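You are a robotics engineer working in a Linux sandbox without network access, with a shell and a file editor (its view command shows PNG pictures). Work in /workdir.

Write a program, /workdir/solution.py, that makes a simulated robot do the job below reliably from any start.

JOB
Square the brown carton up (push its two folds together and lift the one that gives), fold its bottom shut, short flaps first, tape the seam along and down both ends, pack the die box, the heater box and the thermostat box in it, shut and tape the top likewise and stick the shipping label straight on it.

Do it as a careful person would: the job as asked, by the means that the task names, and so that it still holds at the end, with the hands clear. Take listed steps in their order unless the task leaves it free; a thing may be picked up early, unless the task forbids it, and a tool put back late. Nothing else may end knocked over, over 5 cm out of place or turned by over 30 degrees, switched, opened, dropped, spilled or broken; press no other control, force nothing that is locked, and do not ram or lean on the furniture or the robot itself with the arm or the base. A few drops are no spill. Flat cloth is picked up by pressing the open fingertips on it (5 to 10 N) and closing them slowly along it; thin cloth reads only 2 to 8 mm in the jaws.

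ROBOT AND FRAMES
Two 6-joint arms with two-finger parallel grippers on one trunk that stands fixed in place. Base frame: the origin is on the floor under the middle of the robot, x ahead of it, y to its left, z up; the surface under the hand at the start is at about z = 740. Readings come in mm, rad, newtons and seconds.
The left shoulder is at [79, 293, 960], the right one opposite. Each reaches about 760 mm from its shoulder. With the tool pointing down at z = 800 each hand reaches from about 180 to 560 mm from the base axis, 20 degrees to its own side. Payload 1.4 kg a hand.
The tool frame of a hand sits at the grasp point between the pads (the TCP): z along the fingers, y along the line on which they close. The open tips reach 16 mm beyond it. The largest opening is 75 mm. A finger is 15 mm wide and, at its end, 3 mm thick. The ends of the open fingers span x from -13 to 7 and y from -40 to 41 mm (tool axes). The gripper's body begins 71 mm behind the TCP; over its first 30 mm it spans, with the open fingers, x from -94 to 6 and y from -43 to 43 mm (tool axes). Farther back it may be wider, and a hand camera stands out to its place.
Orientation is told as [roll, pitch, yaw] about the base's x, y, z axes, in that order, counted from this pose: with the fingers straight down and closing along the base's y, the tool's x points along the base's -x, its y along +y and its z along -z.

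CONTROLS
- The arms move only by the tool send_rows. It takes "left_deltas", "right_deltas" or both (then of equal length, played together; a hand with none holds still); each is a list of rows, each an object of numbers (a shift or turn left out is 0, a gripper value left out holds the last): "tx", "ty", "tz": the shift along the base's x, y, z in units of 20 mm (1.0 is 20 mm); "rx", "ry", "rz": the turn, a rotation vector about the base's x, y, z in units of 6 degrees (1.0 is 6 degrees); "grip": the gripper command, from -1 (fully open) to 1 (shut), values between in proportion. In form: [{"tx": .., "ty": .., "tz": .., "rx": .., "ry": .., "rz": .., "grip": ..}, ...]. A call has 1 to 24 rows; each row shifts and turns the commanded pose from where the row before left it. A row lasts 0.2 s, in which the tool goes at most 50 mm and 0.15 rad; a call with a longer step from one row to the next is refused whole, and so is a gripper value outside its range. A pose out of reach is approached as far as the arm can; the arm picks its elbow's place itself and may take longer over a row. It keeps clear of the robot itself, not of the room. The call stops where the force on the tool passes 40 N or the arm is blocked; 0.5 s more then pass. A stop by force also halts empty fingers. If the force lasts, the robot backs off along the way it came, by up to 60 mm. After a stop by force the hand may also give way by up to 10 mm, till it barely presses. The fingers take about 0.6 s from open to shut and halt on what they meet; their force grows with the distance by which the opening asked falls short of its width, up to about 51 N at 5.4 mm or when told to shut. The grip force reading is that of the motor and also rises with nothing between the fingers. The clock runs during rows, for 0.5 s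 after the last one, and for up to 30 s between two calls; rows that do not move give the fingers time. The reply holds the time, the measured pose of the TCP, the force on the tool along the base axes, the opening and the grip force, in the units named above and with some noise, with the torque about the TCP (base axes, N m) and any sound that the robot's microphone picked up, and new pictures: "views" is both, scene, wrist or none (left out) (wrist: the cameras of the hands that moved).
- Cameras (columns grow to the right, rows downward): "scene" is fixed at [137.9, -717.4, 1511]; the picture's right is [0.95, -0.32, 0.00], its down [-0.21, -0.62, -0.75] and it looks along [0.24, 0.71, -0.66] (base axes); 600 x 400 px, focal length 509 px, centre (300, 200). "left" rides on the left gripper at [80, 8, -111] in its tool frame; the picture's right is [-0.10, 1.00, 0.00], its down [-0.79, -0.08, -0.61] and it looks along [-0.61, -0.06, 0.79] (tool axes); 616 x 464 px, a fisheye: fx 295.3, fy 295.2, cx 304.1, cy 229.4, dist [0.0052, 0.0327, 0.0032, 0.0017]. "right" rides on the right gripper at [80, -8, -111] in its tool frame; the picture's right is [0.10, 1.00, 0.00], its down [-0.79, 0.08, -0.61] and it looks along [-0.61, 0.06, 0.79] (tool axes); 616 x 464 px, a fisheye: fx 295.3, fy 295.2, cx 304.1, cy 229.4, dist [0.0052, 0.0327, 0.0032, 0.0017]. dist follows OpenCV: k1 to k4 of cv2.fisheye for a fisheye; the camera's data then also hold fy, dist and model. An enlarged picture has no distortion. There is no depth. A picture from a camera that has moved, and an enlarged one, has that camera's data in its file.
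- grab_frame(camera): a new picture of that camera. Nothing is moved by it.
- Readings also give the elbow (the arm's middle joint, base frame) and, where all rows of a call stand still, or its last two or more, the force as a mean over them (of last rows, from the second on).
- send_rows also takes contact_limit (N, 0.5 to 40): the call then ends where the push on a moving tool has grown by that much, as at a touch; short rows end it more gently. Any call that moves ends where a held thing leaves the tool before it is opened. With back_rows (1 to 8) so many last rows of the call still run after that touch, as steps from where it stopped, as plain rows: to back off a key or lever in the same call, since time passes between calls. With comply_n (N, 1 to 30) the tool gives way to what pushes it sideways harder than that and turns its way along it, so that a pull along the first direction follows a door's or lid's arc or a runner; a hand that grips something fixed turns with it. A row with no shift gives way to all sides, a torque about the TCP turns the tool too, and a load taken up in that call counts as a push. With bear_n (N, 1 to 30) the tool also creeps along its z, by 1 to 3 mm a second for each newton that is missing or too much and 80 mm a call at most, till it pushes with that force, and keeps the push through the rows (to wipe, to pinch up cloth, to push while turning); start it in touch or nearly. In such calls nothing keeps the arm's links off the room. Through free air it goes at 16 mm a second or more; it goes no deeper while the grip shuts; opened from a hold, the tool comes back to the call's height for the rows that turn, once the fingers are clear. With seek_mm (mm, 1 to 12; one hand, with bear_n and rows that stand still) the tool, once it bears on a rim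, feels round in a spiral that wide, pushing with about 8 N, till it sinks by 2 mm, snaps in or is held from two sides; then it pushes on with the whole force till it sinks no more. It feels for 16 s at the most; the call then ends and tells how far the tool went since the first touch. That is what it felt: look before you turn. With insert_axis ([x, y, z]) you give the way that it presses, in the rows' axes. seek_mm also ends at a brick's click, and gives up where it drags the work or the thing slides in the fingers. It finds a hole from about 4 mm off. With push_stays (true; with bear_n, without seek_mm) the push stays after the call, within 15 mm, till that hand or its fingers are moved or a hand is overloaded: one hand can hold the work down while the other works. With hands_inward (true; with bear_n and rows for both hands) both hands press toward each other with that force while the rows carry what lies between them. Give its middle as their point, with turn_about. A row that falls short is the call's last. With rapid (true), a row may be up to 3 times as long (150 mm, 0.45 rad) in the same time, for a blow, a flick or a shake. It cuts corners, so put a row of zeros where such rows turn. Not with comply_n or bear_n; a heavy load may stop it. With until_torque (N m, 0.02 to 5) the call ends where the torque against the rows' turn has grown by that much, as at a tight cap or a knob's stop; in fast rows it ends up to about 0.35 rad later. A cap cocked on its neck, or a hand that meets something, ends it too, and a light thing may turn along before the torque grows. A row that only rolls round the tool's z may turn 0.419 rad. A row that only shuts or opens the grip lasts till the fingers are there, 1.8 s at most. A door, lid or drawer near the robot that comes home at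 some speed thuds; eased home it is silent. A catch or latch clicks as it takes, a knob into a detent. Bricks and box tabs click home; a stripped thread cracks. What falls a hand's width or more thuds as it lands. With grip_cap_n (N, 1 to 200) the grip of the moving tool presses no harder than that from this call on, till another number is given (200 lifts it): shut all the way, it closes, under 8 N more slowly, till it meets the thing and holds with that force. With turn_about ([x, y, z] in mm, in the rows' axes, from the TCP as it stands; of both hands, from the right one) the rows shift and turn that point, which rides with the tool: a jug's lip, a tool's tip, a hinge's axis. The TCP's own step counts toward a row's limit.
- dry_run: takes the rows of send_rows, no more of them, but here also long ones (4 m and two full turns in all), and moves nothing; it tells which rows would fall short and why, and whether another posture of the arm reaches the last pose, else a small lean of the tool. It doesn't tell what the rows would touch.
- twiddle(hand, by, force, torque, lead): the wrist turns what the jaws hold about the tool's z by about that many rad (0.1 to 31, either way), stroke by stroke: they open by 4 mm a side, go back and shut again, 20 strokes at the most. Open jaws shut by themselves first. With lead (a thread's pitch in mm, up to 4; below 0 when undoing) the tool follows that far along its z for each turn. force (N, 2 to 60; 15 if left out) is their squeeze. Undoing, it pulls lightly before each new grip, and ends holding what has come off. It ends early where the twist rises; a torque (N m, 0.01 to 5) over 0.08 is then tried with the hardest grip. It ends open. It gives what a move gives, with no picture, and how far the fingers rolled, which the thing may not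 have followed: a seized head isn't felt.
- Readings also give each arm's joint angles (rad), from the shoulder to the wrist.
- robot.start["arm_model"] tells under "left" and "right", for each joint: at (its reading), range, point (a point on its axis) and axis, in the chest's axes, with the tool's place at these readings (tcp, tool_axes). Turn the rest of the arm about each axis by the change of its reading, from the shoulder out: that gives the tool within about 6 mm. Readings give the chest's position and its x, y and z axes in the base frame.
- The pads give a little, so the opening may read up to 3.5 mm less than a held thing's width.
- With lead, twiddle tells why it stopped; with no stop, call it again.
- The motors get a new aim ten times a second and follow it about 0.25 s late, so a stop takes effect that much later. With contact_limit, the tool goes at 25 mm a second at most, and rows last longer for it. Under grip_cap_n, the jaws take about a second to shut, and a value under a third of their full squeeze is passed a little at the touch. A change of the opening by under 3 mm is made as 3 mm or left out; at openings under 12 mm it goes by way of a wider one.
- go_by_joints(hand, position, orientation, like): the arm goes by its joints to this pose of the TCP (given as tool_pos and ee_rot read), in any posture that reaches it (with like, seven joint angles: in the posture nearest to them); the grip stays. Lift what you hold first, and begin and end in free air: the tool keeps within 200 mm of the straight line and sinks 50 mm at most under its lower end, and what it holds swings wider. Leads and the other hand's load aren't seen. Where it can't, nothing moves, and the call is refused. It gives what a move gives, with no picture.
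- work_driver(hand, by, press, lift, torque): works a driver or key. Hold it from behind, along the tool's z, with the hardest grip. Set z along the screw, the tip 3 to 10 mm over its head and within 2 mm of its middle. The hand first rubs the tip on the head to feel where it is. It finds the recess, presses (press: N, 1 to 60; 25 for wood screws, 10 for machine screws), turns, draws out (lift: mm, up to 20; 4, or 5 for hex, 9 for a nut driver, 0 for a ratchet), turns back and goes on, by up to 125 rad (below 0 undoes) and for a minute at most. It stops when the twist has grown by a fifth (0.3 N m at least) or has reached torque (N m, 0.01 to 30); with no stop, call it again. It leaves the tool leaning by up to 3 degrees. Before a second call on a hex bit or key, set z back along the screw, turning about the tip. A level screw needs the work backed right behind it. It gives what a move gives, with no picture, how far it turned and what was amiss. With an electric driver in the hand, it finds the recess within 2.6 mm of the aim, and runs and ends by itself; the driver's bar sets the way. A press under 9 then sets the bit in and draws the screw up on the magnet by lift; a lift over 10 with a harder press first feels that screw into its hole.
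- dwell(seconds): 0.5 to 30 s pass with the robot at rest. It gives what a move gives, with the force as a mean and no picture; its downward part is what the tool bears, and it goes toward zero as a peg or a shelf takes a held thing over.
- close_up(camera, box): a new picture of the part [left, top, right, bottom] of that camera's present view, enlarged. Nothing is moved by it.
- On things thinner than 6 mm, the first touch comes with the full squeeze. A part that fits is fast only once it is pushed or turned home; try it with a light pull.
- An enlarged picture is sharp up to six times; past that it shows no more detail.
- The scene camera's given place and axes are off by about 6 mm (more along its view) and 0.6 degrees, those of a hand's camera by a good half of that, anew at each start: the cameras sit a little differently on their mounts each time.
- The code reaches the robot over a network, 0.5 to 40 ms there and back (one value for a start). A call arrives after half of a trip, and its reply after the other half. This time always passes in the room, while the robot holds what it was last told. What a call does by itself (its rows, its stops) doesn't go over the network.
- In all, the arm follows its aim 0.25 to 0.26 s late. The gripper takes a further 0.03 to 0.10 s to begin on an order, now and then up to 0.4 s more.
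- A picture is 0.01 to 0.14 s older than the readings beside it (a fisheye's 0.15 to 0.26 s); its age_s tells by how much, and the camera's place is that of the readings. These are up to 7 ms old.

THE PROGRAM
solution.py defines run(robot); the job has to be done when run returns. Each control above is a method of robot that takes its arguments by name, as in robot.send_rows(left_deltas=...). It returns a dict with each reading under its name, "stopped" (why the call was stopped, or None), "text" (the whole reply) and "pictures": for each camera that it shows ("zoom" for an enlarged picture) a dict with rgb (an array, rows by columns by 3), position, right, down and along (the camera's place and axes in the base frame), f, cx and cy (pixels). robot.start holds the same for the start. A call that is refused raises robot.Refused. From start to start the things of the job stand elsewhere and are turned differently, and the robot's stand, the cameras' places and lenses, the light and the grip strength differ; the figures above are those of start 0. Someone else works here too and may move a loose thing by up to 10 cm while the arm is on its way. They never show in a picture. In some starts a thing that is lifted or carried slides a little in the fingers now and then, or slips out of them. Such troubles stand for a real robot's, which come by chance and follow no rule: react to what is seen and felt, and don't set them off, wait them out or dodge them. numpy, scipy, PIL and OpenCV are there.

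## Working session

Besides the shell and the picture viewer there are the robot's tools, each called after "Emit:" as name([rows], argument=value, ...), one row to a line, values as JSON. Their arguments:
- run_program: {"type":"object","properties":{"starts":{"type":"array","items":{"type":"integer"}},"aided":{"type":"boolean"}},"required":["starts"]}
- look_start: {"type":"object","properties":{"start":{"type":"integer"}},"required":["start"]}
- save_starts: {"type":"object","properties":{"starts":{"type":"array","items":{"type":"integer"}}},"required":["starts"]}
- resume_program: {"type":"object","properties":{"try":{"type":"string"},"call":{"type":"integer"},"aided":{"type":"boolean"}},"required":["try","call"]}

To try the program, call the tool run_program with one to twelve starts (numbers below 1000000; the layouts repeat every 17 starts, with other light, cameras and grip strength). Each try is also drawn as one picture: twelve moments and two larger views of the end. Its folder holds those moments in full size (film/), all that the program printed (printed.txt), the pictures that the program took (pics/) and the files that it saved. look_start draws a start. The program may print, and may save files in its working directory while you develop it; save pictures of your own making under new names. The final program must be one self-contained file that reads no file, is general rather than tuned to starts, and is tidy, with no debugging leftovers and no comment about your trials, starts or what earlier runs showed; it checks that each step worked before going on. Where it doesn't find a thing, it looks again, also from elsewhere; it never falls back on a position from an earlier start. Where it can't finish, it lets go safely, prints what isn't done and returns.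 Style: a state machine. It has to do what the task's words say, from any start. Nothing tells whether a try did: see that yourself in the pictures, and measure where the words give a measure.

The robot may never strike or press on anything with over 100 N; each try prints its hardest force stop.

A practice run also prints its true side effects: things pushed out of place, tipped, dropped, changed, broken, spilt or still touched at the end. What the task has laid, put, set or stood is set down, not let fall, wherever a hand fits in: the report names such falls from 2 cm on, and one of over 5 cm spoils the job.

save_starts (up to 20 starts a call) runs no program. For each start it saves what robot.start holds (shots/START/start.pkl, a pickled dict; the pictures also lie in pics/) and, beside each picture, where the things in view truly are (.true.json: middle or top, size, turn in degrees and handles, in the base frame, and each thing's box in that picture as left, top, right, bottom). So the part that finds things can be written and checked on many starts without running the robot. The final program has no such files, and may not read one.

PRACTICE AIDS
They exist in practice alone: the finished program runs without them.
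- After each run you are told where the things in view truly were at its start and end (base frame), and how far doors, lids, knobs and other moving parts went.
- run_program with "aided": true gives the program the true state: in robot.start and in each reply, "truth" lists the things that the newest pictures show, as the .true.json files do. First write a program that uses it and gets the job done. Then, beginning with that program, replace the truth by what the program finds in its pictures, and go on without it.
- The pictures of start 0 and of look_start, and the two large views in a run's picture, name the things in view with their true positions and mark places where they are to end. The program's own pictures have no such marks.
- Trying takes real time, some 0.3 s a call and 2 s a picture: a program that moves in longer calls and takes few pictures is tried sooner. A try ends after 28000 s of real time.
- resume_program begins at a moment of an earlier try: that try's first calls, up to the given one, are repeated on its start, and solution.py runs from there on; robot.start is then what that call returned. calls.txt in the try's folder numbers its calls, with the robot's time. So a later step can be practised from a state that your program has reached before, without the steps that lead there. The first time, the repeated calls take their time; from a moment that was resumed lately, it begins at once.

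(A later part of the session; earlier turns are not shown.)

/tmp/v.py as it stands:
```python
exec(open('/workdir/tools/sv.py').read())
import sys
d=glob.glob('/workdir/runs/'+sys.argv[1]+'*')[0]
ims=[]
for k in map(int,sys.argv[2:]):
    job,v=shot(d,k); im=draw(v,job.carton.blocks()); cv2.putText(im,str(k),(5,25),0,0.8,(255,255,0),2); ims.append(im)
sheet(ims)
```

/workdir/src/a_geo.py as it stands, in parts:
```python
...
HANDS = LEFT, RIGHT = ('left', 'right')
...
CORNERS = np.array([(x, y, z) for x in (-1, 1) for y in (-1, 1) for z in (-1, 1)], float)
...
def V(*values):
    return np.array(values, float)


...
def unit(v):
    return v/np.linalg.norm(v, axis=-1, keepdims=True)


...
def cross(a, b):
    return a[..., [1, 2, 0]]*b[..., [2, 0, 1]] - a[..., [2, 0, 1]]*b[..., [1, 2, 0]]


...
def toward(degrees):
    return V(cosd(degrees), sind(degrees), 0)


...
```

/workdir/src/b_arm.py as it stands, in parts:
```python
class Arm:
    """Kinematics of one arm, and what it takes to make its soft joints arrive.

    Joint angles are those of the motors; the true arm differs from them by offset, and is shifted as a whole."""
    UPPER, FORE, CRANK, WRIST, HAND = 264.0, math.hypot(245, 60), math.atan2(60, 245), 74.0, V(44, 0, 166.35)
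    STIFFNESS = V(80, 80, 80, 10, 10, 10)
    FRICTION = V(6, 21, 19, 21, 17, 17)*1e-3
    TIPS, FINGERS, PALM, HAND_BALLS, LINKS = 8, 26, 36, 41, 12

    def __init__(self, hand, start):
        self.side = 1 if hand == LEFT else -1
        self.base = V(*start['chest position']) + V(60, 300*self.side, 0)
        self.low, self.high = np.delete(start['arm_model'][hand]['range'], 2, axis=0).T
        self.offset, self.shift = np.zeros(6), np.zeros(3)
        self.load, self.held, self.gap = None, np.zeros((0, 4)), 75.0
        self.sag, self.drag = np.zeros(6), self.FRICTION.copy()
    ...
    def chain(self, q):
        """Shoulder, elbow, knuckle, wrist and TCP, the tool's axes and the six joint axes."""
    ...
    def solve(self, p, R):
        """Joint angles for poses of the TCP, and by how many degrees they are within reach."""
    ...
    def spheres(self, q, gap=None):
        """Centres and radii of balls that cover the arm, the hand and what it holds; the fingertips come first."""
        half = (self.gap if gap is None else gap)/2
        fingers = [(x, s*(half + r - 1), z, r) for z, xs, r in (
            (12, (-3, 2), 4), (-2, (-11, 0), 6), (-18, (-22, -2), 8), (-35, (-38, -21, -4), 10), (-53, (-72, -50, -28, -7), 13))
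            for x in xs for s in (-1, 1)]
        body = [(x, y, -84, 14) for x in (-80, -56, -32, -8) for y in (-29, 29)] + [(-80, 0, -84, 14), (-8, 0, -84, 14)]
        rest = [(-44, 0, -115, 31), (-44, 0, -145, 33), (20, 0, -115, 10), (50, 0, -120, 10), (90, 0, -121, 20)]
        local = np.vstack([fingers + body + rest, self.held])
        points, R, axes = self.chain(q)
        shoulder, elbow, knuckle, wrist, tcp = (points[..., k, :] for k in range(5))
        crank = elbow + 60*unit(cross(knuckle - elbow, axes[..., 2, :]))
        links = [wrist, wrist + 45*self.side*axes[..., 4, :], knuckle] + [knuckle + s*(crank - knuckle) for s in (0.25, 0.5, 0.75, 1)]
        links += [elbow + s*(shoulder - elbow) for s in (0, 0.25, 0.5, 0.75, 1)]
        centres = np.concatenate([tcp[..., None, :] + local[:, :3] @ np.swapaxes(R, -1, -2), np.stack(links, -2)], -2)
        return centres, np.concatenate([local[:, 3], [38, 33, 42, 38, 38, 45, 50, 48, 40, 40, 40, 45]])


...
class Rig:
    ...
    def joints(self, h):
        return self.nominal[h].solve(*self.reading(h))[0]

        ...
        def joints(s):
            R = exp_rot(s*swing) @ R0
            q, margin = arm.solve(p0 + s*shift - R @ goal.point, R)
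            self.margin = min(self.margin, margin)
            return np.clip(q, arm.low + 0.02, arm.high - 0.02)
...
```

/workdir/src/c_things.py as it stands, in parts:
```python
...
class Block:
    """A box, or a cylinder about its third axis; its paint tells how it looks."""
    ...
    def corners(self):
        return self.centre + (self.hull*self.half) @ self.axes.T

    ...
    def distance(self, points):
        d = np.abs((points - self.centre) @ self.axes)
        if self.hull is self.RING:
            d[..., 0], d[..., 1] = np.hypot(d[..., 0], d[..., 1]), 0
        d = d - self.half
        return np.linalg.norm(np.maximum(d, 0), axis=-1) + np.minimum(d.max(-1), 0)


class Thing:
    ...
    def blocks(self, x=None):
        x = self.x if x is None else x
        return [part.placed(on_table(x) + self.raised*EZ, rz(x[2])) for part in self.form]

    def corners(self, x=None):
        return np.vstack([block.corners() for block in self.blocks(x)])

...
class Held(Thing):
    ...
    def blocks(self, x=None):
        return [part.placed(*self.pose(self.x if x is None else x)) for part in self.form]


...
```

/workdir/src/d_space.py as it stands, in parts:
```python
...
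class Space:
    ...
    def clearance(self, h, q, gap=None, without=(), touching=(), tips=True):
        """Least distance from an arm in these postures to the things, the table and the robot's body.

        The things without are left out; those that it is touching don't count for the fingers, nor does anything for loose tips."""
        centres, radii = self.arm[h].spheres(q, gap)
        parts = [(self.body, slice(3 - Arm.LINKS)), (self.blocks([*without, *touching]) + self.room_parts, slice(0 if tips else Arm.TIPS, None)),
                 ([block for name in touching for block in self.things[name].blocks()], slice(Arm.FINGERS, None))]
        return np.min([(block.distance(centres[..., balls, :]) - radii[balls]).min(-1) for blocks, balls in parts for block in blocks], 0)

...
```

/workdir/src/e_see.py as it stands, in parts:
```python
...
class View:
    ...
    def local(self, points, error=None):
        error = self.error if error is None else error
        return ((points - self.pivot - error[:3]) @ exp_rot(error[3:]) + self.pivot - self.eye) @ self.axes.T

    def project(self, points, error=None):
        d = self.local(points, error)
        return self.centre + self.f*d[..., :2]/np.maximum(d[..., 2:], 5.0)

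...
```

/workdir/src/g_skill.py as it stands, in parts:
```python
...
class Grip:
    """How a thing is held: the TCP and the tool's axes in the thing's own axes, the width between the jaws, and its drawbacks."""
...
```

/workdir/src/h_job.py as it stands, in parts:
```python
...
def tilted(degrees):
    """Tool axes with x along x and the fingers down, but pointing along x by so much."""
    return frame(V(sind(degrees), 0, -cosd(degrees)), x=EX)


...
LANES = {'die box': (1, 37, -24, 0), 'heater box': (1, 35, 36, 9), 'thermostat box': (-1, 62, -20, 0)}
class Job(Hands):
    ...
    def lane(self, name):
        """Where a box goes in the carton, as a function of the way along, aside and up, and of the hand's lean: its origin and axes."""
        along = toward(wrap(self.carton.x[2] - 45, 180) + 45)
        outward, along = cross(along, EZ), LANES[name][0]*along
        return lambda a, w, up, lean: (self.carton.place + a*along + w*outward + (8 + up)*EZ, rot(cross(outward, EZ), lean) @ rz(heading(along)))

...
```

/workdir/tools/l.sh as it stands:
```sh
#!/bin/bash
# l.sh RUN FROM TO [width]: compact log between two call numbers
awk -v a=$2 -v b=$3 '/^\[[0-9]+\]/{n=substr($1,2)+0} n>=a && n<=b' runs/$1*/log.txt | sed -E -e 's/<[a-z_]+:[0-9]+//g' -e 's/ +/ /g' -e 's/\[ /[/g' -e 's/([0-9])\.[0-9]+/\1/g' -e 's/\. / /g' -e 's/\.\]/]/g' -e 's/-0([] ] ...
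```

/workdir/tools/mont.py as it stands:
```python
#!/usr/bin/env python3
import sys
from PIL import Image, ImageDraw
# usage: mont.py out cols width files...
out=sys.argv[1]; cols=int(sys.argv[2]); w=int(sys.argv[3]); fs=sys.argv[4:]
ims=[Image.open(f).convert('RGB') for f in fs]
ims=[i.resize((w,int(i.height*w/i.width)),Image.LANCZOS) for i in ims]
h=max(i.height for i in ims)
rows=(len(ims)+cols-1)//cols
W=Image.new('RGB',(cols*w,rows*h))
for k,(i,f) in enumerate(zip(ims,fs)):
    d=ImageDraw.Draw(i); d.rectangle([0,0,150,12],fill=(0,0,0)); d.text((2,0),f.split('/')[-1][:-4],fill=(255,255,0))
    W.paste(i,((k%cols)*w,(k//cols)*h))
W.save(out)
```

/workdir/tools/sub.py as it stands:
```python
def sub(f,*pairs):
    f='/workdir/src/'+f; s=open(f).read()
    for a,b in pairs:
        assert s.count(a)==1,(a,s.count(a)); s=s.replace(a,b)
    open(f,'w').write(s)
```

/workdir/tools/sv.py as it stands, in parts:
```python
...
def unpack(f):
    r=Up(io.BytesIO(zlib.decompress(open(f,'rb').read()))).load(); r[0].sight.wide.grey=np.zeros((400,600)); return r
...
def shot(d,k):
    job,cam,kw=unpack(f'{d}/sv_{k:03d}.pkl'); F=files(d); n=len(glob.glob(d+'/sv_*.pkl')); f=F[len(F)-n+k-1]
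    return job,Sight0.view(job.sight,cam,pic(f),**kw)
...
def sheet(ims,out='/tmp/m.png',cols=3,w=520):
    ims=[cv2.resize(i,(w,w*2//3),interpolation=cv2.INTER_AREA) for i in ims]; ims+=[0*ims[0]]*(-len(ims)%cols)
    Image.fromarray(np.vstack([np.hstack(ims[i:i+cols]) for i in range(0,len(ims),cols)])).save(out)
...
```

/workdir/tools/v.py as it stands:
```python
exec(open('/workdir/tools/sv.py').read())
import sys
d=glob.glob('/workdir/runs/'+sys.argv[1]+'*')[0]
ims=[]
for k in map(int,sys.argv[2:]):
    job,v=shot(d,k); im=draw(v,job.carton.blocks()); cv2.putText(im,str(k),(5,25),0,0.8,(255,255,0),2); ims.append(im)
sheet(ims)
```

Emit:
resume_program(try="069_start7", call=389, aided=true)

```text
start 7: the program ran to its end; ended at 756 s after 76 calls; force stops 0; side effects: none; picture: runs/071_start7/film.png
truly, at the start (base frame, mm): brown carton middle [395.0, -84.0, 742.0], turned -103.0 degrees; die box middle [309.0, 111.0, 760.0], turned -2.0 degrees; brown carton inside top [351.0, -74.0, 813.0], turned -103.0 degrees; heater box middle [246.0, 216.0, 758.0], turned -96.0 degrees; thermostat box middle [367.0, 236.0, 759.0], turned -125.0 degrees; shipping label middle [493.0, 194.0, 815.0], turned -114.0 degrees; label feeder middle [517.0, 184.0, 777.0], turned -114.0 degrees; brown carton left bottom flap middle [321.0, -36.0, 748.0], turned to 0.0 degrees (shut 90.0, open 0.0); brown carton front bottom flap middle [310.0, -65.0, 742.0], turned to 0.0 degrees (shut 90.0, open 0.0); brown carton left wall middle [401.0, -55.0, 748.0], turned to 2.0 degrees (shut 90.0, open 0.0); brown carton back bottom flap middle [280.0, -201.0, 751.0], turned to 0.0 degrees (shut 90.0, open 0.0); brown carton back wall middle [364.0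, -220.0, 751.0], turned to 178.0 degrees (shut 90.0, open 0.0); brown carton left top flap middle [482.0, -73.0, 748.0], turned to 0.0 degrees (shut 90.0, open 0.0); brown carton front top flap middle [479.0, -103.0, 742.0], turned to 0.0 degrees (shut 90.0, open 0.0); brown carton back top flap middle [448.0, -239.0, 751.0], turned to 0.0 degrees (shut 90.0, open 0.0); leaflet middle [675.0, -159.0, 873.0], turned -77.0 degrees
truly, at the end (base frame, mm): brown carton middle [324.0, -26.0, 792.0], turned 43.0 degrees; die box middle [381.0, -50.0, 767.0], turned -139.0 degrees; brown carton inside top [372.0, -78.0, 748.0], turned 43.0 degrees; heater box middle [267.0, 178.0, 758.0], turned 121.0 degrees; thermostat box middle [367.0, 236.0, 759.0], turned -125.0 degrees; shipping label middle [493.0, 195.0, 815.0], turned -115.0 degrees; brown carton front top flap middle [324.0, -26.0, 879.0], turned to 0.1 degrees (shut 90.0, open 0.0); brown carton front bottom flap middle [348.0, -52.0, 742.0], turned to 90.1 degrees (shut 90.0, open 0.0); brown carton right wall middle [449.0, -8.0, 792.0], turned to 88.2 degrees (shut 90.0, open 0.0); label feeder middle [517.0, 184.0, 777.0], turned -115.0 degrees; brown carton right bottom flap middle [423.0, -33.0, 746.0], turned to 89.8 degrees (shut 90.0, open 0.0); brown carton right top flap middle [448.0, -9.0, 875.0], turned to 1.2 degrees (shut 90.0, open 0.0); brown carton left top flap middle [299.0, -146.0, 875.0], turned to -0.0 degrees (shut 90.0, open 0.0); brown carton left bottom flap middle [324.0, -121.0, 746.0], turned to 89.8 degrees (shut 90.0, open 0.0); brown carton back bottom flap middle [400.0, -102.0, 742.0], turned to 90.1 degrees (shut 90.0, open 0.0); brown carton left wall middle [299.0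, -146.0, 792.0], turned to 88.2 degrees (shut 90.0, open 0.0)
truly, parts that move: brown carton left bottom flap turns from 90 (shut) to 0 (open) degrees: 0 at the start, 0 to 90 on the way, 89.8 at the end; brown carton front bottom flap turns from 90 (shut) to 0 (open) degrees: 0 at the start, 0 to 90.3 on the way, 90.1 at the end; brown carton left wall turns from 90 (shut) to 0 (open) degrees: 2 at the start, 2 to 88.3 on the way, 88.2 at the end; brown carton back bottom flap turns from 90 (shut) to 0 (open) degrees: 0 at the start, 0 to 90.3 on the way, 90.1 at the end; brown carton back wall turns from 90 (shut) to 0 (open) degrees: 178 at the start, 91.7 to 178 on the way, 91.8 at the end; brown carton left top flap turns from 90 (shut) to 0 (open) degrees: 0 at the start, 0 to 0 on the way, -0 at the end; brown carton front top flap turns from 90 (shut) to 0 (open) degrees: 0 at the start, 0 to 8.6 on the way, 0.1 at the end; brown carton back top flap turns from 90 (shut) to 0 (open) degrees: 0 at the start, -0.8 to 1.8 on the way, -0.8 at the end
pack: the heater box doesn't go down
pack: the left hand was stopped: stopped in row 3 (left hand): the arm was blocked (forearm on something outside); the commanded pose is now the measured one
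calls 465 t 756
```

```bash
cd /workdir && tools/l.sh 071 389 470 150 | grep -v "peek\|make_way\|pic#\|clamp\|take:"; python3 tools/mont.py /tmp/m.png 2 600 $(ls runs/071_start7/film/* | tail -4)
```

```text
 LOCATE carton x=[376 -115 -143 93 0 0 0 0] err=[-3 -1 0]
 RECHECK carton x=[377 -113 -143 92 0 0 0 0] err=[-2 0 0 ] m0 s0 n200
 LOCATE carton x=[377 -83 -135 92 0 0 0 0] err=[-2 -1 0]
 LOCATE heater box x=[241 216 -96] err=[-4 0 0]
 RECHECK heater box x=[240 214 -95] err=[-6 -2 0] m1 s1 n68
[415] t682 put:1425 | l [275 166 782] e[2 1 -1] r0 F[-2 2 -1] g45
[417] t684 put:1426 | l [272 159 790] e[0 0 0] r0 F[2 -1 -2] g45
[418] t685 lower:1408 | l [271 161 782] e[0 1 3] r1 F[0 0 3] g45
[419] t686 lower:1408 | l [273 161 773] e[1 1 4] r1 F[2 -1 2] g45
[420] t688 let_go:1419 | l [275 165 753] e[2 0 0] r1 F[0 0 0] g70
[421] t689 put:1430 | l [274 137 838] e[3 -1 0] r1 F[1 0 -1] g70
=== pack call 421 t689
 LOCATE carton x=[375 -81 -135 92 0 0 0 0] err=[-4 0 0]
 LOCATE heater box x=[263 180 121] err=[-4 0 0]
 RECHECK heater box x=[260 186 120] err=[-6 4 -1] m0 s1 n60
[431] t707 pack:1832 | l [406 -48 946] e[1 -1 0] r1 F[-2 4 -3] g45
 RECHECK carton x=[377 -82 -135 92 0 0 0 0] err=[-2 0 0] m0 s0 n150
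[434] t708 pack:1835 | l [398 -49 960] e[-1 0 0] r1 F[-1 4 -3] g45
[436] t712 pack:1836 | l [434 -70 832] e[0 0 1] r1 F[-4 6 -2] g45
[437] t713 lower:1408 | l [439 -77 812] e[4 -6 5] r2 F[0 0 1] g45
[438] t714 lower:1410 | l [441 -80 812] e[2 -2 0] r1 F[-4 6 -3] g45
TROUBLE the heater box doesn't go down ['pack:1837', 'expect:29']
=== pack call 438 t714
[439] t716 back_off:1445 MARGIN-6 | l [423 -93 861] e[2 -3 0] r1 F[-1 3 -2] g45 | r [371 -450 1292] e[-1 0 5] r1 F[0 0 -2] g0
[440] t721 put:1425 | l [241 210 781] e[-8 6 -2] r0 F[0 0 -1] g45
[442] t723 put:1426 | l [253 198 790] e[0 0 -1] r0 F[-2 2 0] g45
[443] t724 lower:1408 | l [256 195 779] e[2 -2 0] r1 F[0 0 0] g45
[444] t725 lower:1408 | l [255 196 771] e[1 -2 2] r1 F[1 -1 2] g45
[445] t727 let_go:1419 | l [252 201 753] e[1 -2 0] r1 F[-1 0 2] g69
[446] t728 put:1430 | l [265 173 834] e[-1 -1 -1] r0 F[0 1 -2] g69
 LOCATE carton x=[385 -95 -130 92 0 0 0 0] err=[-2 0 0]
 RECHECK carton x=[386 -96 -131 91 0 0 0 0] err=[-1 -1 0] m0 s0 n158
 LOCATE carton x=[372 -79 -138 92 0 0 0 0] err=[-3 0 0]
 LOCATE heater box x=[263 178 120] err=[-4 0 0]
[462] TEXT ['the left forearm leant on something, up to 8 N']
 RECHECK heater box x=[265 183 120] err=[-2 5 0] m0 s1 n61
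[464] TEXT ['the left forearm leant on something, up to 15 N']
[465] TEXT ['the left forearm leant on something, up to 23 N', 'stopped in row 3 (left hand): the arm was blocked (forearm on something outside); the 
TROUBLE the left hand was stopped: stopped in row 3 (left hand): the arm was blocked (forearm on something outside); the commanded pose is now the mea
=== pack call 465 t756
```

View /tmp/m.png

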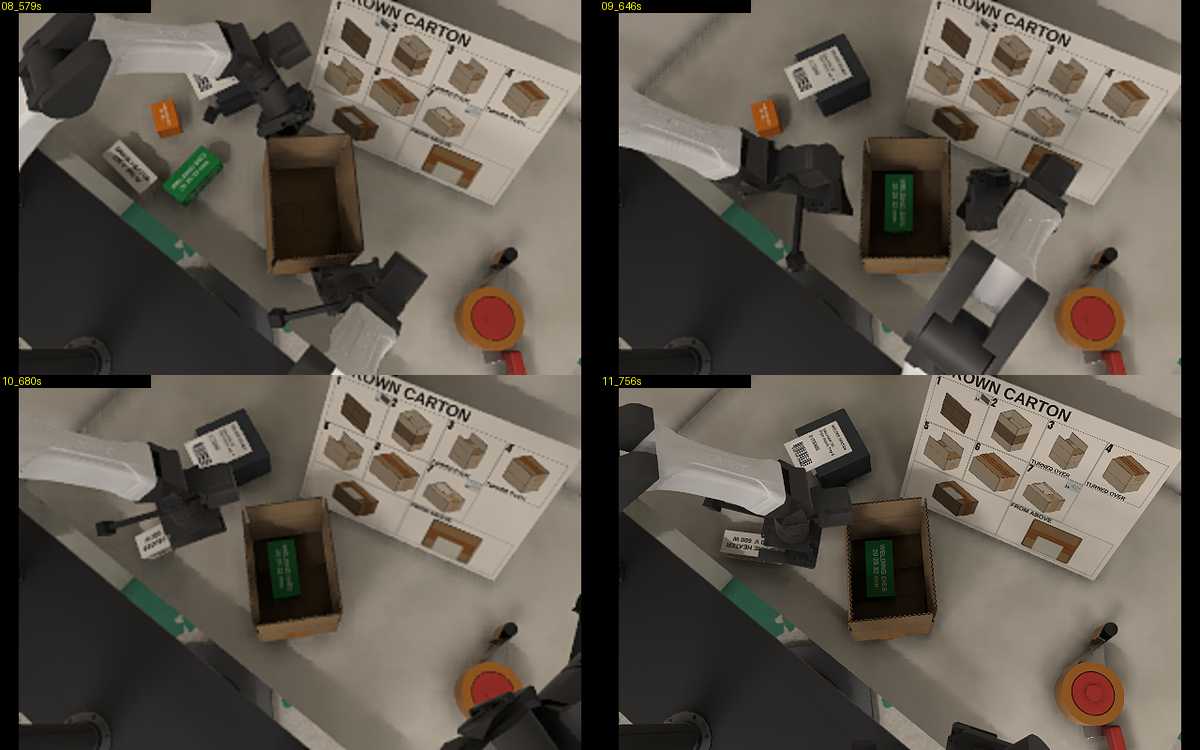

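```bash
cd /workdir && tools/l.sh 071 426 432 150 | grep -v "pic#"; tools/l.sh 071 460 470 150 | grep -v "pic#"; cat > /tmp/t.py <<'E'
exec(open('/workdir/tools/sv.py').read())
job,_=unpack('runs/071_start7/ck_0465_pack.pkl')
arm=job.rig.arm['left']; q=job.rig.joints('left'); P,R,A=arm.chain(q)
print(P.round(),R.T.round(2),np.degrees(q))
c,r=arm.spheres(q)
for n,t in job.space.things.items():
    d=np.min([b.distance(c)-r for b in t.blocks()],0); print(n,d.min().round(),d.argmin(),len(d))
print(c[-12:].round(),r[-12:])
E
python3 /tmp/t.py; grep -l "forearm on something" runs/*/log.txt runs/*/printed.txt;  python3 tools/v.py 071 $(ls runs/071_start7/sv_* | tail -3 | sed 's/.*_0*//;s/.pkl//')
```

```text
 RECHECK heater box x=[260 186 120] err=[-6 4 -1] m0 s1 n60
[427] t696 take:1373 | l [260 188 800] e[1 0 0] r0 F[-1 -1 1] g70
[428] t698 take:1374 | l [253 198 772] e[0 0 0] r0 F[0 -1 1] g70
[429] t702 take:1375 | l [251 204 756] e[1 0 -1] r1 F[-1 -3 4] g45
[430] t703 take:1386 | l [256 198 797] e[2 0 0] r0 F[0 0 -4] g45
[431] t707 pack:1832 | l [406 -48 946] e[1 -1 0] r1 F[-2 4 -3] g45
[460] t750 make_way:687 | r [243 -338 1031] e[-2 -1 0] r0 F[1 1 -2] g0
 LOCATE heater box x=[263 178 120] err=[-4 0 0]
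[462] TEXT ['the left forearm leant on something, up to 8 N']
[462] t753 take:1371 | l [268 169 821] e[1 -2 0] r1 F[1 1 1] g70
 RECHECK heater box x=[265 183 120] err=[-2 5 0] m0 s1 n61
[464] TEXT ['the left forearm leant on something, up to 15 N']
[465] TEXT ['the left forearm leant on something, up to 23 N', 'stopped in row 3 (left hand): the arm was blocked (forearm on something outside); the 
[465] t756 take:1373 | l [296 154 805] e[0 0 0] r0 F[0 1 2] g70
TROUBLE the left hand was stopped: stopped in row 3 (left hand): the arm was blocked (forearm on something outside); the commanded pose is now the mea
=== pack call 465 t756
[[  76.  289.  965.]
 [ 186.  197. 1187.]
 [ 338.   71. 1030.]
 [ 328.   80.  958.]
 [ 296.  154.  805.]] [[-0.5  0.8  0.2]
 [ 0.9  0.5  0.1]
 [-0.1  0.2 -1. ]] [ 39.5  32.4 108.9  49.1  97.6 -20.4]
carton 14.0 42 53
label feeder 73.0 13 53
thermostat box 39.0 3 53
leaflet 196.0 19 53
tape gun 480.0 42 53
heater box 11.0 0 53
[[ 328.   80.  958.]
 [ 362.   52.  949.]
 [ 338.   71. 1030.]
 [ 307.   97. 1081.]
 [ 277.  122. 1132.]
 [ 246.  148. 1183.]
 [ 215.  173. 1234.]
 [ 186.  197. 1187.]
 [ 159.  220. 1132.]
 [ 131.  243. 1076.]
 [ 103.  266. 1021.]
 [  76.  289.  965.]] [38. 33. 42. 38. 38. 45. 50. 48. 40. 40. 40. 45.]
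runs/071_start7/log.txt
runs/059_start14/printed.txt
runs/071_start7/printed.txt
```

View /workdir/runs/071_start7/film/11_756s.png

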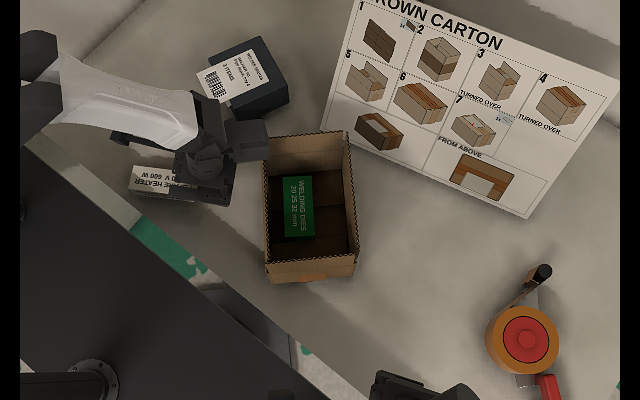

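```bash
cd /workdir && cat > /tmp/t.py <<'E'
exec(open('/workdir/tools/sv.py').read())
ims=[]
def wire(job,v,im,k=1):
    for h in HANDS:
        q=job.rig.joints(h); arm=job.rig.arm[h]; P,R,A=arm.chain(q); w=P[3]; up=unit(P[2]-P[3]); out=arm.side*A[4]; side=cross(up,out)
        b=Block(w+52*out+0*up,(64,58,58),None,np.column_stack([out,side,up])); c=b.corners(); uv=v.project(c)*k
        for i in range(8):
            for j in range(i):
                if np.abs(CORNERS[i]-CORNERS[j]).sum()==2: cv2.line(im,tuple(uv[i].round().astype(int)),tuple(uv[j].round().astype(int)),(255,255,0),1)
        C,r=arm.spheres(q)
        for n in (41,42,43): 
            d=v.local(C[n:n+1])[0]; cv2.circle(im,tuple((v.project(C[n:n+1])[0]*k).round().astype(int)),int(k*v.f*r[n]/d[2]),(0,255,255),1)
for d,k in (('runs/069_start7',110),('runs/069_start7',113),('runs/069_start7',130),('runs/069_start7',125),('runs/069_start7',137),('runs/069_start7',102)):
    job,v=shot(d,k); im=np.clip(v.rgb**0.6*200,0,255).astype(np.uint8).copy(); wire(job,v,im); ims.append(im)
job,_=unpack('runs/071_start7/ck_0465_pack.pkl'); v=job.sight.wide; v.error=job.sight.bias[:6]
im=np.array(Image.open('runs/071_start7/film/11_756s.png').convert('RGB'))[:,20:620]; im=cv2.resize((255*(im/255)**0.6).astype(np.uint8),None,fx=3,fy=3); wire(job,v,im,3); ims[2]=im[200:700,300:1050]
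sheet(ims)
E
python3 /tmp/t.py
```

```text
(no output)
```

View /tmp/m.png

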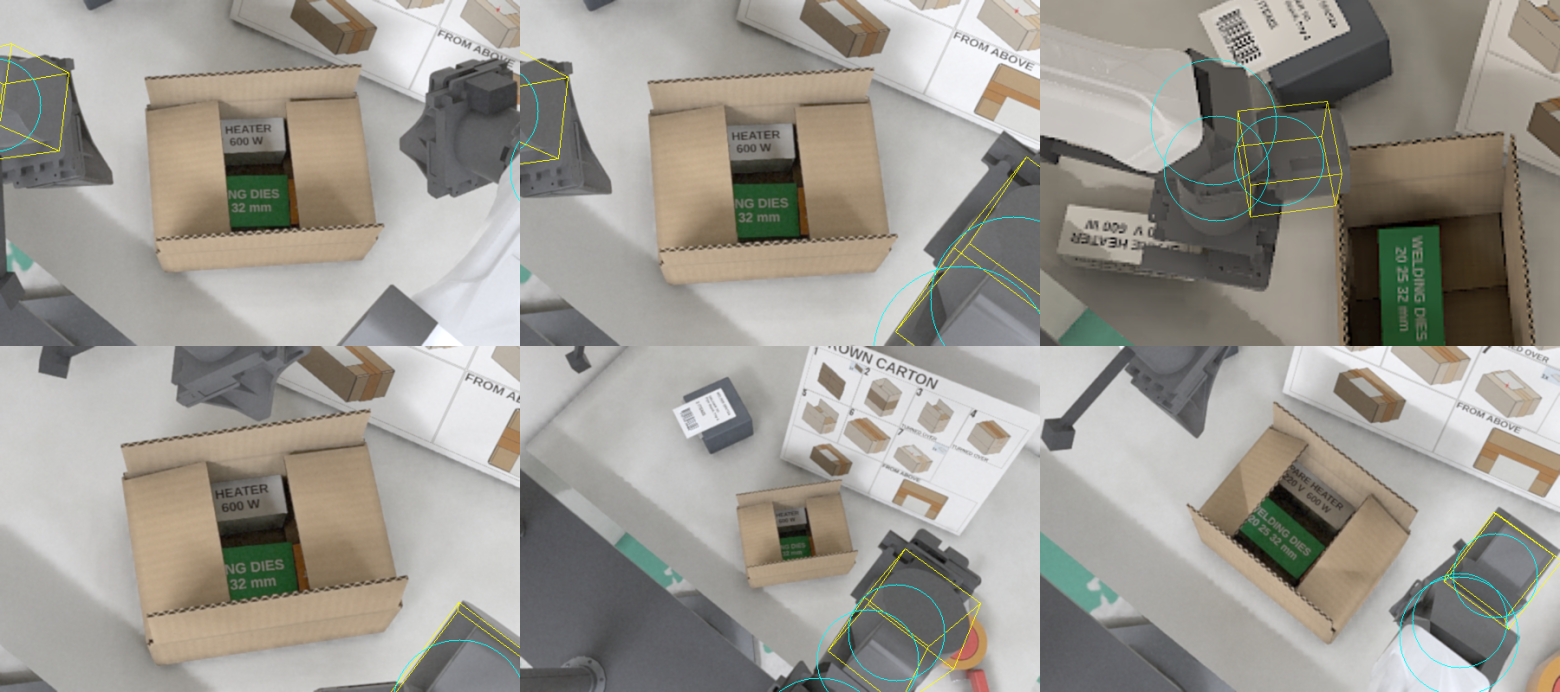

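```bash
cd /workdir && cat > /tmp/e.py <<'E'
exec(open('/workdir/tools/sub.py').read())
sub('b_arm.py',('8, 26, 36, 41, 12','8, 26, 36, 41, 16'),
('''        links = [wrist, wrist + 45*self.side*axes[..., 4, :], knuckle] + [knuckle + s*(crank - knuckle) for s in (0.25, 0.5, 0.75, 1)]
''','''        out, up = self.side*axes[..., 4, :], (knuckle - wrist)/self.WRIST
        links = [wrist, wrist + 45*out] + [wrist + 74*out + 18*(a*up + b*axes[..., 3, :]) for a in (-1, 1) for b in (-1, 1)]
        links += [knuckle + s*(crank - knuckle) for s in (0, 0.25, 0.5, 0.75, 1)]
'''),('[38, 33, 42, 38,','[38, 34, 16, 16, 16, 16, 42, 38,'))
sub('d_space.py',('slice(3 - Arm.LINKS)','slice(7 - Arm.LINKS)'))
E
python3 /tmp/e.py; cat > /tmp/t.py <<'E'
exec(open('/workdir/tools/sv.py').read())
job,_=unpack('runs/071_start7/ck_0421_pack.pkl')
arm=job.rig.nominal['left']; c=job.carton
def ev(name,sg,a,w,lean,up,tilt=23,u=14):
    L,W,H=2*job.things[name].form[0].half
    grip=Grip(V(u*(L>70),0,H-4),tilted(tilt),W,0,0); LANES[name]=(sg,)
    origin,axes=job.lane(name)(a,w,up,lean); R=axes@grip.R; q,m=arm.solve(origin+axes@grip.at,R)
    C,r=arm.spheres(q,W+8); d=np.min([b.distance(C)-r for b in c.blocks()],0)
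    return f'm{m:3.0f} fing{d[:26].min():3.0f} palm{d[26:36].min():3.0f} rest{d[36:41].min():3.0f} wr{d[41:].min():3.0f}'
for rad in (490,475):
  c.x[:4]=*(arm.base+rad*toward(-50))[:2],-138,90; print(rad,c.x)
  for name,sg,a,w,lean in (('die box',1,37,-24,0),('die box',1,37,-31,-8),('die box',1,37,-34,-12),('heater box',1,35,36,9),('heater box',1,35,43,14),('heater box',-1,35,36,9),('thermostat box',-1,62,-20,0),('thermostat box',-1,62,-10,0)):
    print(name[:4],sg,w,lean,'|',' | '.join(ev(name,sg,a,w,lean,6,t,u) for t,u in ((23,14),(17,18))),'||',ev(name,sg,a,w*0.6,lean,70)[:4])
E
python3 /tmp/t.py
```

```text
490 [ 374.9  -75.5 -138.    90.    -0.     0.     0.     0. ]
die  1 -24 0 | m 31 fing -9 palm  3 rest 11 wr  1 | m 33 fing -9 palm  3 rest  3 wr  3 || m 19
die  1 -31 -8 | m 17 fing -8 palm  8 rest  9 wr-10 | m 18 fing -6 palm  9 rest  1 wr-12 || m  1
die  1 -34 -12 | m  9 fing -6 palm 11 rest  7 wr-16 | m  9 fing -4 palm 13 rest -1 wr-17 || m-17
heat 1 36 9 | m 29 fing -9 palm  4 rest  6 wr-15 | m 32 fing -8 palm  5 rest -3 wr -5 || m 29
heat 1 43 14 | m 36 fing-11 palm  4 rest  4 wr-15 | m 35 fing -9 palm  6 rest -6 wr -4 || m 37
heat -1 36 9 | m 32 fing -9 palm  4 rest  6 wr-14 | m 30 fing -8 palm  5 rest -3 wr -5 || m 32
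ther -1 -20 0 | m 31 fing -2 palm  7 rest  6 wr -0 | m 29 fing -2 palm  7 rest  3 wr -0 || m 23
ther -1 -10 0 | m 31 fing  8 palm 17 rest  6 wr-10 | m 29 fing  8 palm 17 rest  3 wr-10 || m 21
475 [ 365.2  -64.  -138.    90.    -0.     0.     0.     0. ]
die  1 -24 0 | m 35 fing -9 palm  3 rest 11 wr  0 | m 35 fing -9 palm  3 rest  3 wr  3 || m 22
die  1 -31 -8 | m 21 fing -8 palm  8 rest  9 wr-10 | m 22 fing -6 palm  9 rest  1 wr-12 || m  7
die  1 -34 -12 | m 14 fing -6 palm 11 rest  7 wr-16 | m 15 fing -4 palm 13 rest -1 wr-17 || m -2
heat 1 36 9 | m 37 fing -9 palm  4 rest  6 wr-15 | m 35 fing -8 palm  5 rest -3 wr -5 || m 32
heat 1 43 14 | m 37 fing-11 palm  4 rest  4 wr-15 | m 35 fing -9 palm  6 rest -6 wr -4 || m 38
heat -1 36 9 | m 33 fing -9 palm  4 rest  6 wr-14 | m 31 fing -8 palm  5 rest -3 wr -5 || m 33
ther -1 -20 0 | m 32 fing -2 palm  7 rest  6 wr -0 | m 30 fing -2 palm  7 rest  3 wr -0 || m 26
ther -1 -10 0 | m 32 fing  8 palm 17 rest  6 wr-10 | m 30 fing  8 palm 17 rest  3 wr-10 || m 25
```

```bash
cd /workdir && cat > /tmp/t.py <<'E'
exec(open('/workdir/tools/sv.py').read())
job,_=unpack('runs/071_start7/ck_0421_pack.pkl')
arm=job.rig.nominal['left']; c=job.carton
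def ev(name,sg,a,w,lean,up,tilt=23,u=14,dp=1):
    L,W,H=2*job.things[name].form[0].half
    grip=Grip(V(u*(L>70),0,H-dp),tilted(tilt),W,0,0); LANES[name]=(sg,)
    origin,axes=job.lane(name)(a,w,up,lean); R=axes@grip.R; q,m=arm.solve(origin+axes@grip.at,R)
    C,r=arm.spheres(q,W+7); d=np.min([b.distance(C)-r for b in c.blocks()],0)
    return f'm{m:3.0f} f{d[:26].min():3.0f} p{d[26:36].min():3.0f} r{d[36:41].min():3.0f} w{d[41:].min():3.0f}'
c.x[:4]=*(arm.base+485*toward(-50))[:2],-138,90
for name,sg,a,w,lean in (('die box',1,33,-26,0),('die box',1,33,-28,-4),('die box',1,33,-31,-7),('heater box',1,31,34,8),('heater box',1,31,38,12),('thermostat box',-1,60,-22,0),('thermostat box',-1,60,-15,0)):
    print(name[:4],w,lean,'|',' | '.join(ev(name,sg,a,w,lean,14,t,u) for t,u in ((23,12),(19,12),(16,12),(13,12),(16,6))),'||',ev(name,sg,a,w*0.6,lean,70,16)[:4])
E
python3 /tmp/t.py
```

```text
die  -26 0 | m 31 f-10 p  1 r 11 w -5 | m 31 f-10 p  1 r 12 w  7 | m 32 f-11 p  1 r 13 w 10 | m 32 f-10 p  1 r 10 w 13 | m 31 f-10 p  1 r 13 w 10 || m 20
die  -28 -4 | m 23 f -8 p  5 r 15 w -6 | m 24 f -8 p  6 r 16 w -3 | m 24 f -8 p  6 r 13 w -1 | m 25 f -7 p  6 r 10 w  3 | m 24 f -8 p  6 r 14 w -1 || m 12
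die  -31 -7 | m 18 f -8 p  7 r 15 w -8 | m 19 f -7 p  7 r 16 w -9 | m 19 f -7 p  8 r 12 w -8 | m 19 f -6 p  9 r  9 w -4 | m 18 f -7 p  8 r 13 w -8 || m  5
heat 34 8 | m 29 f -7 p  5 r 13 w -8 | m 31 f -7 p  6 r 12 w -0 | m 32 f -6 p  6 r  8 w  5 | m 33 f -5 p  7 r  4 w  9 | m 32 f -6 p  6 r  9 w  4 || m 29
heat 38 12 | m 36 f -7 p  6 r 13 w -7 | m 37 f -6 p  8 r 10 w  1 | m 35 f -5 p  9 r  6 w  7 | m 34 f -4 p 10 r  2 w 12 | m 36 f -5 p  9 r  7 w  6 || m 35
ther -22 0 | m 32 f -3 p  5 r 15 w  2 | m 30 f -4 p  5 r 14 w  4 | m 29 f -3 p  5 r 12 w  7 | m 28 f -4 p  5 r 13 w 11 | m 29 f -3 p  5 r 12 w  7 || m 23
ther -15 0 | m 32 f  3 p 12 r 17 w -5 | m 30 f  4 p 12 r 14 w -1 | m 29 f  4 p 12 r 12 w  3 | m 28 f  3 p 12 r 13 w  7 | m 29 f  4 p 12 r 12 w  3 || m 22
```

```bash
cd /workdir && wc -l src/*.py && ls runs | tail -15
```

```text
   113 src/a_geo.py
   286 src/b_arm.py
   162 src/c_things.py
   128 src/d_space.py
   108 src/dev.py
   255 src/e_see.py
   215 src/f_sight.py
   291 src/g_skill.py
   457 src/h_job.py
    12 src/survey.py
     2 src/z_run.py
  2029 total
061_start7
062_start3
063_start11
063_start3
063_start4
063_start7
064_start11
064_start7
065_start7
066_start7
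067_start7
068_start7
069_start7
070_start7
071_start7
```

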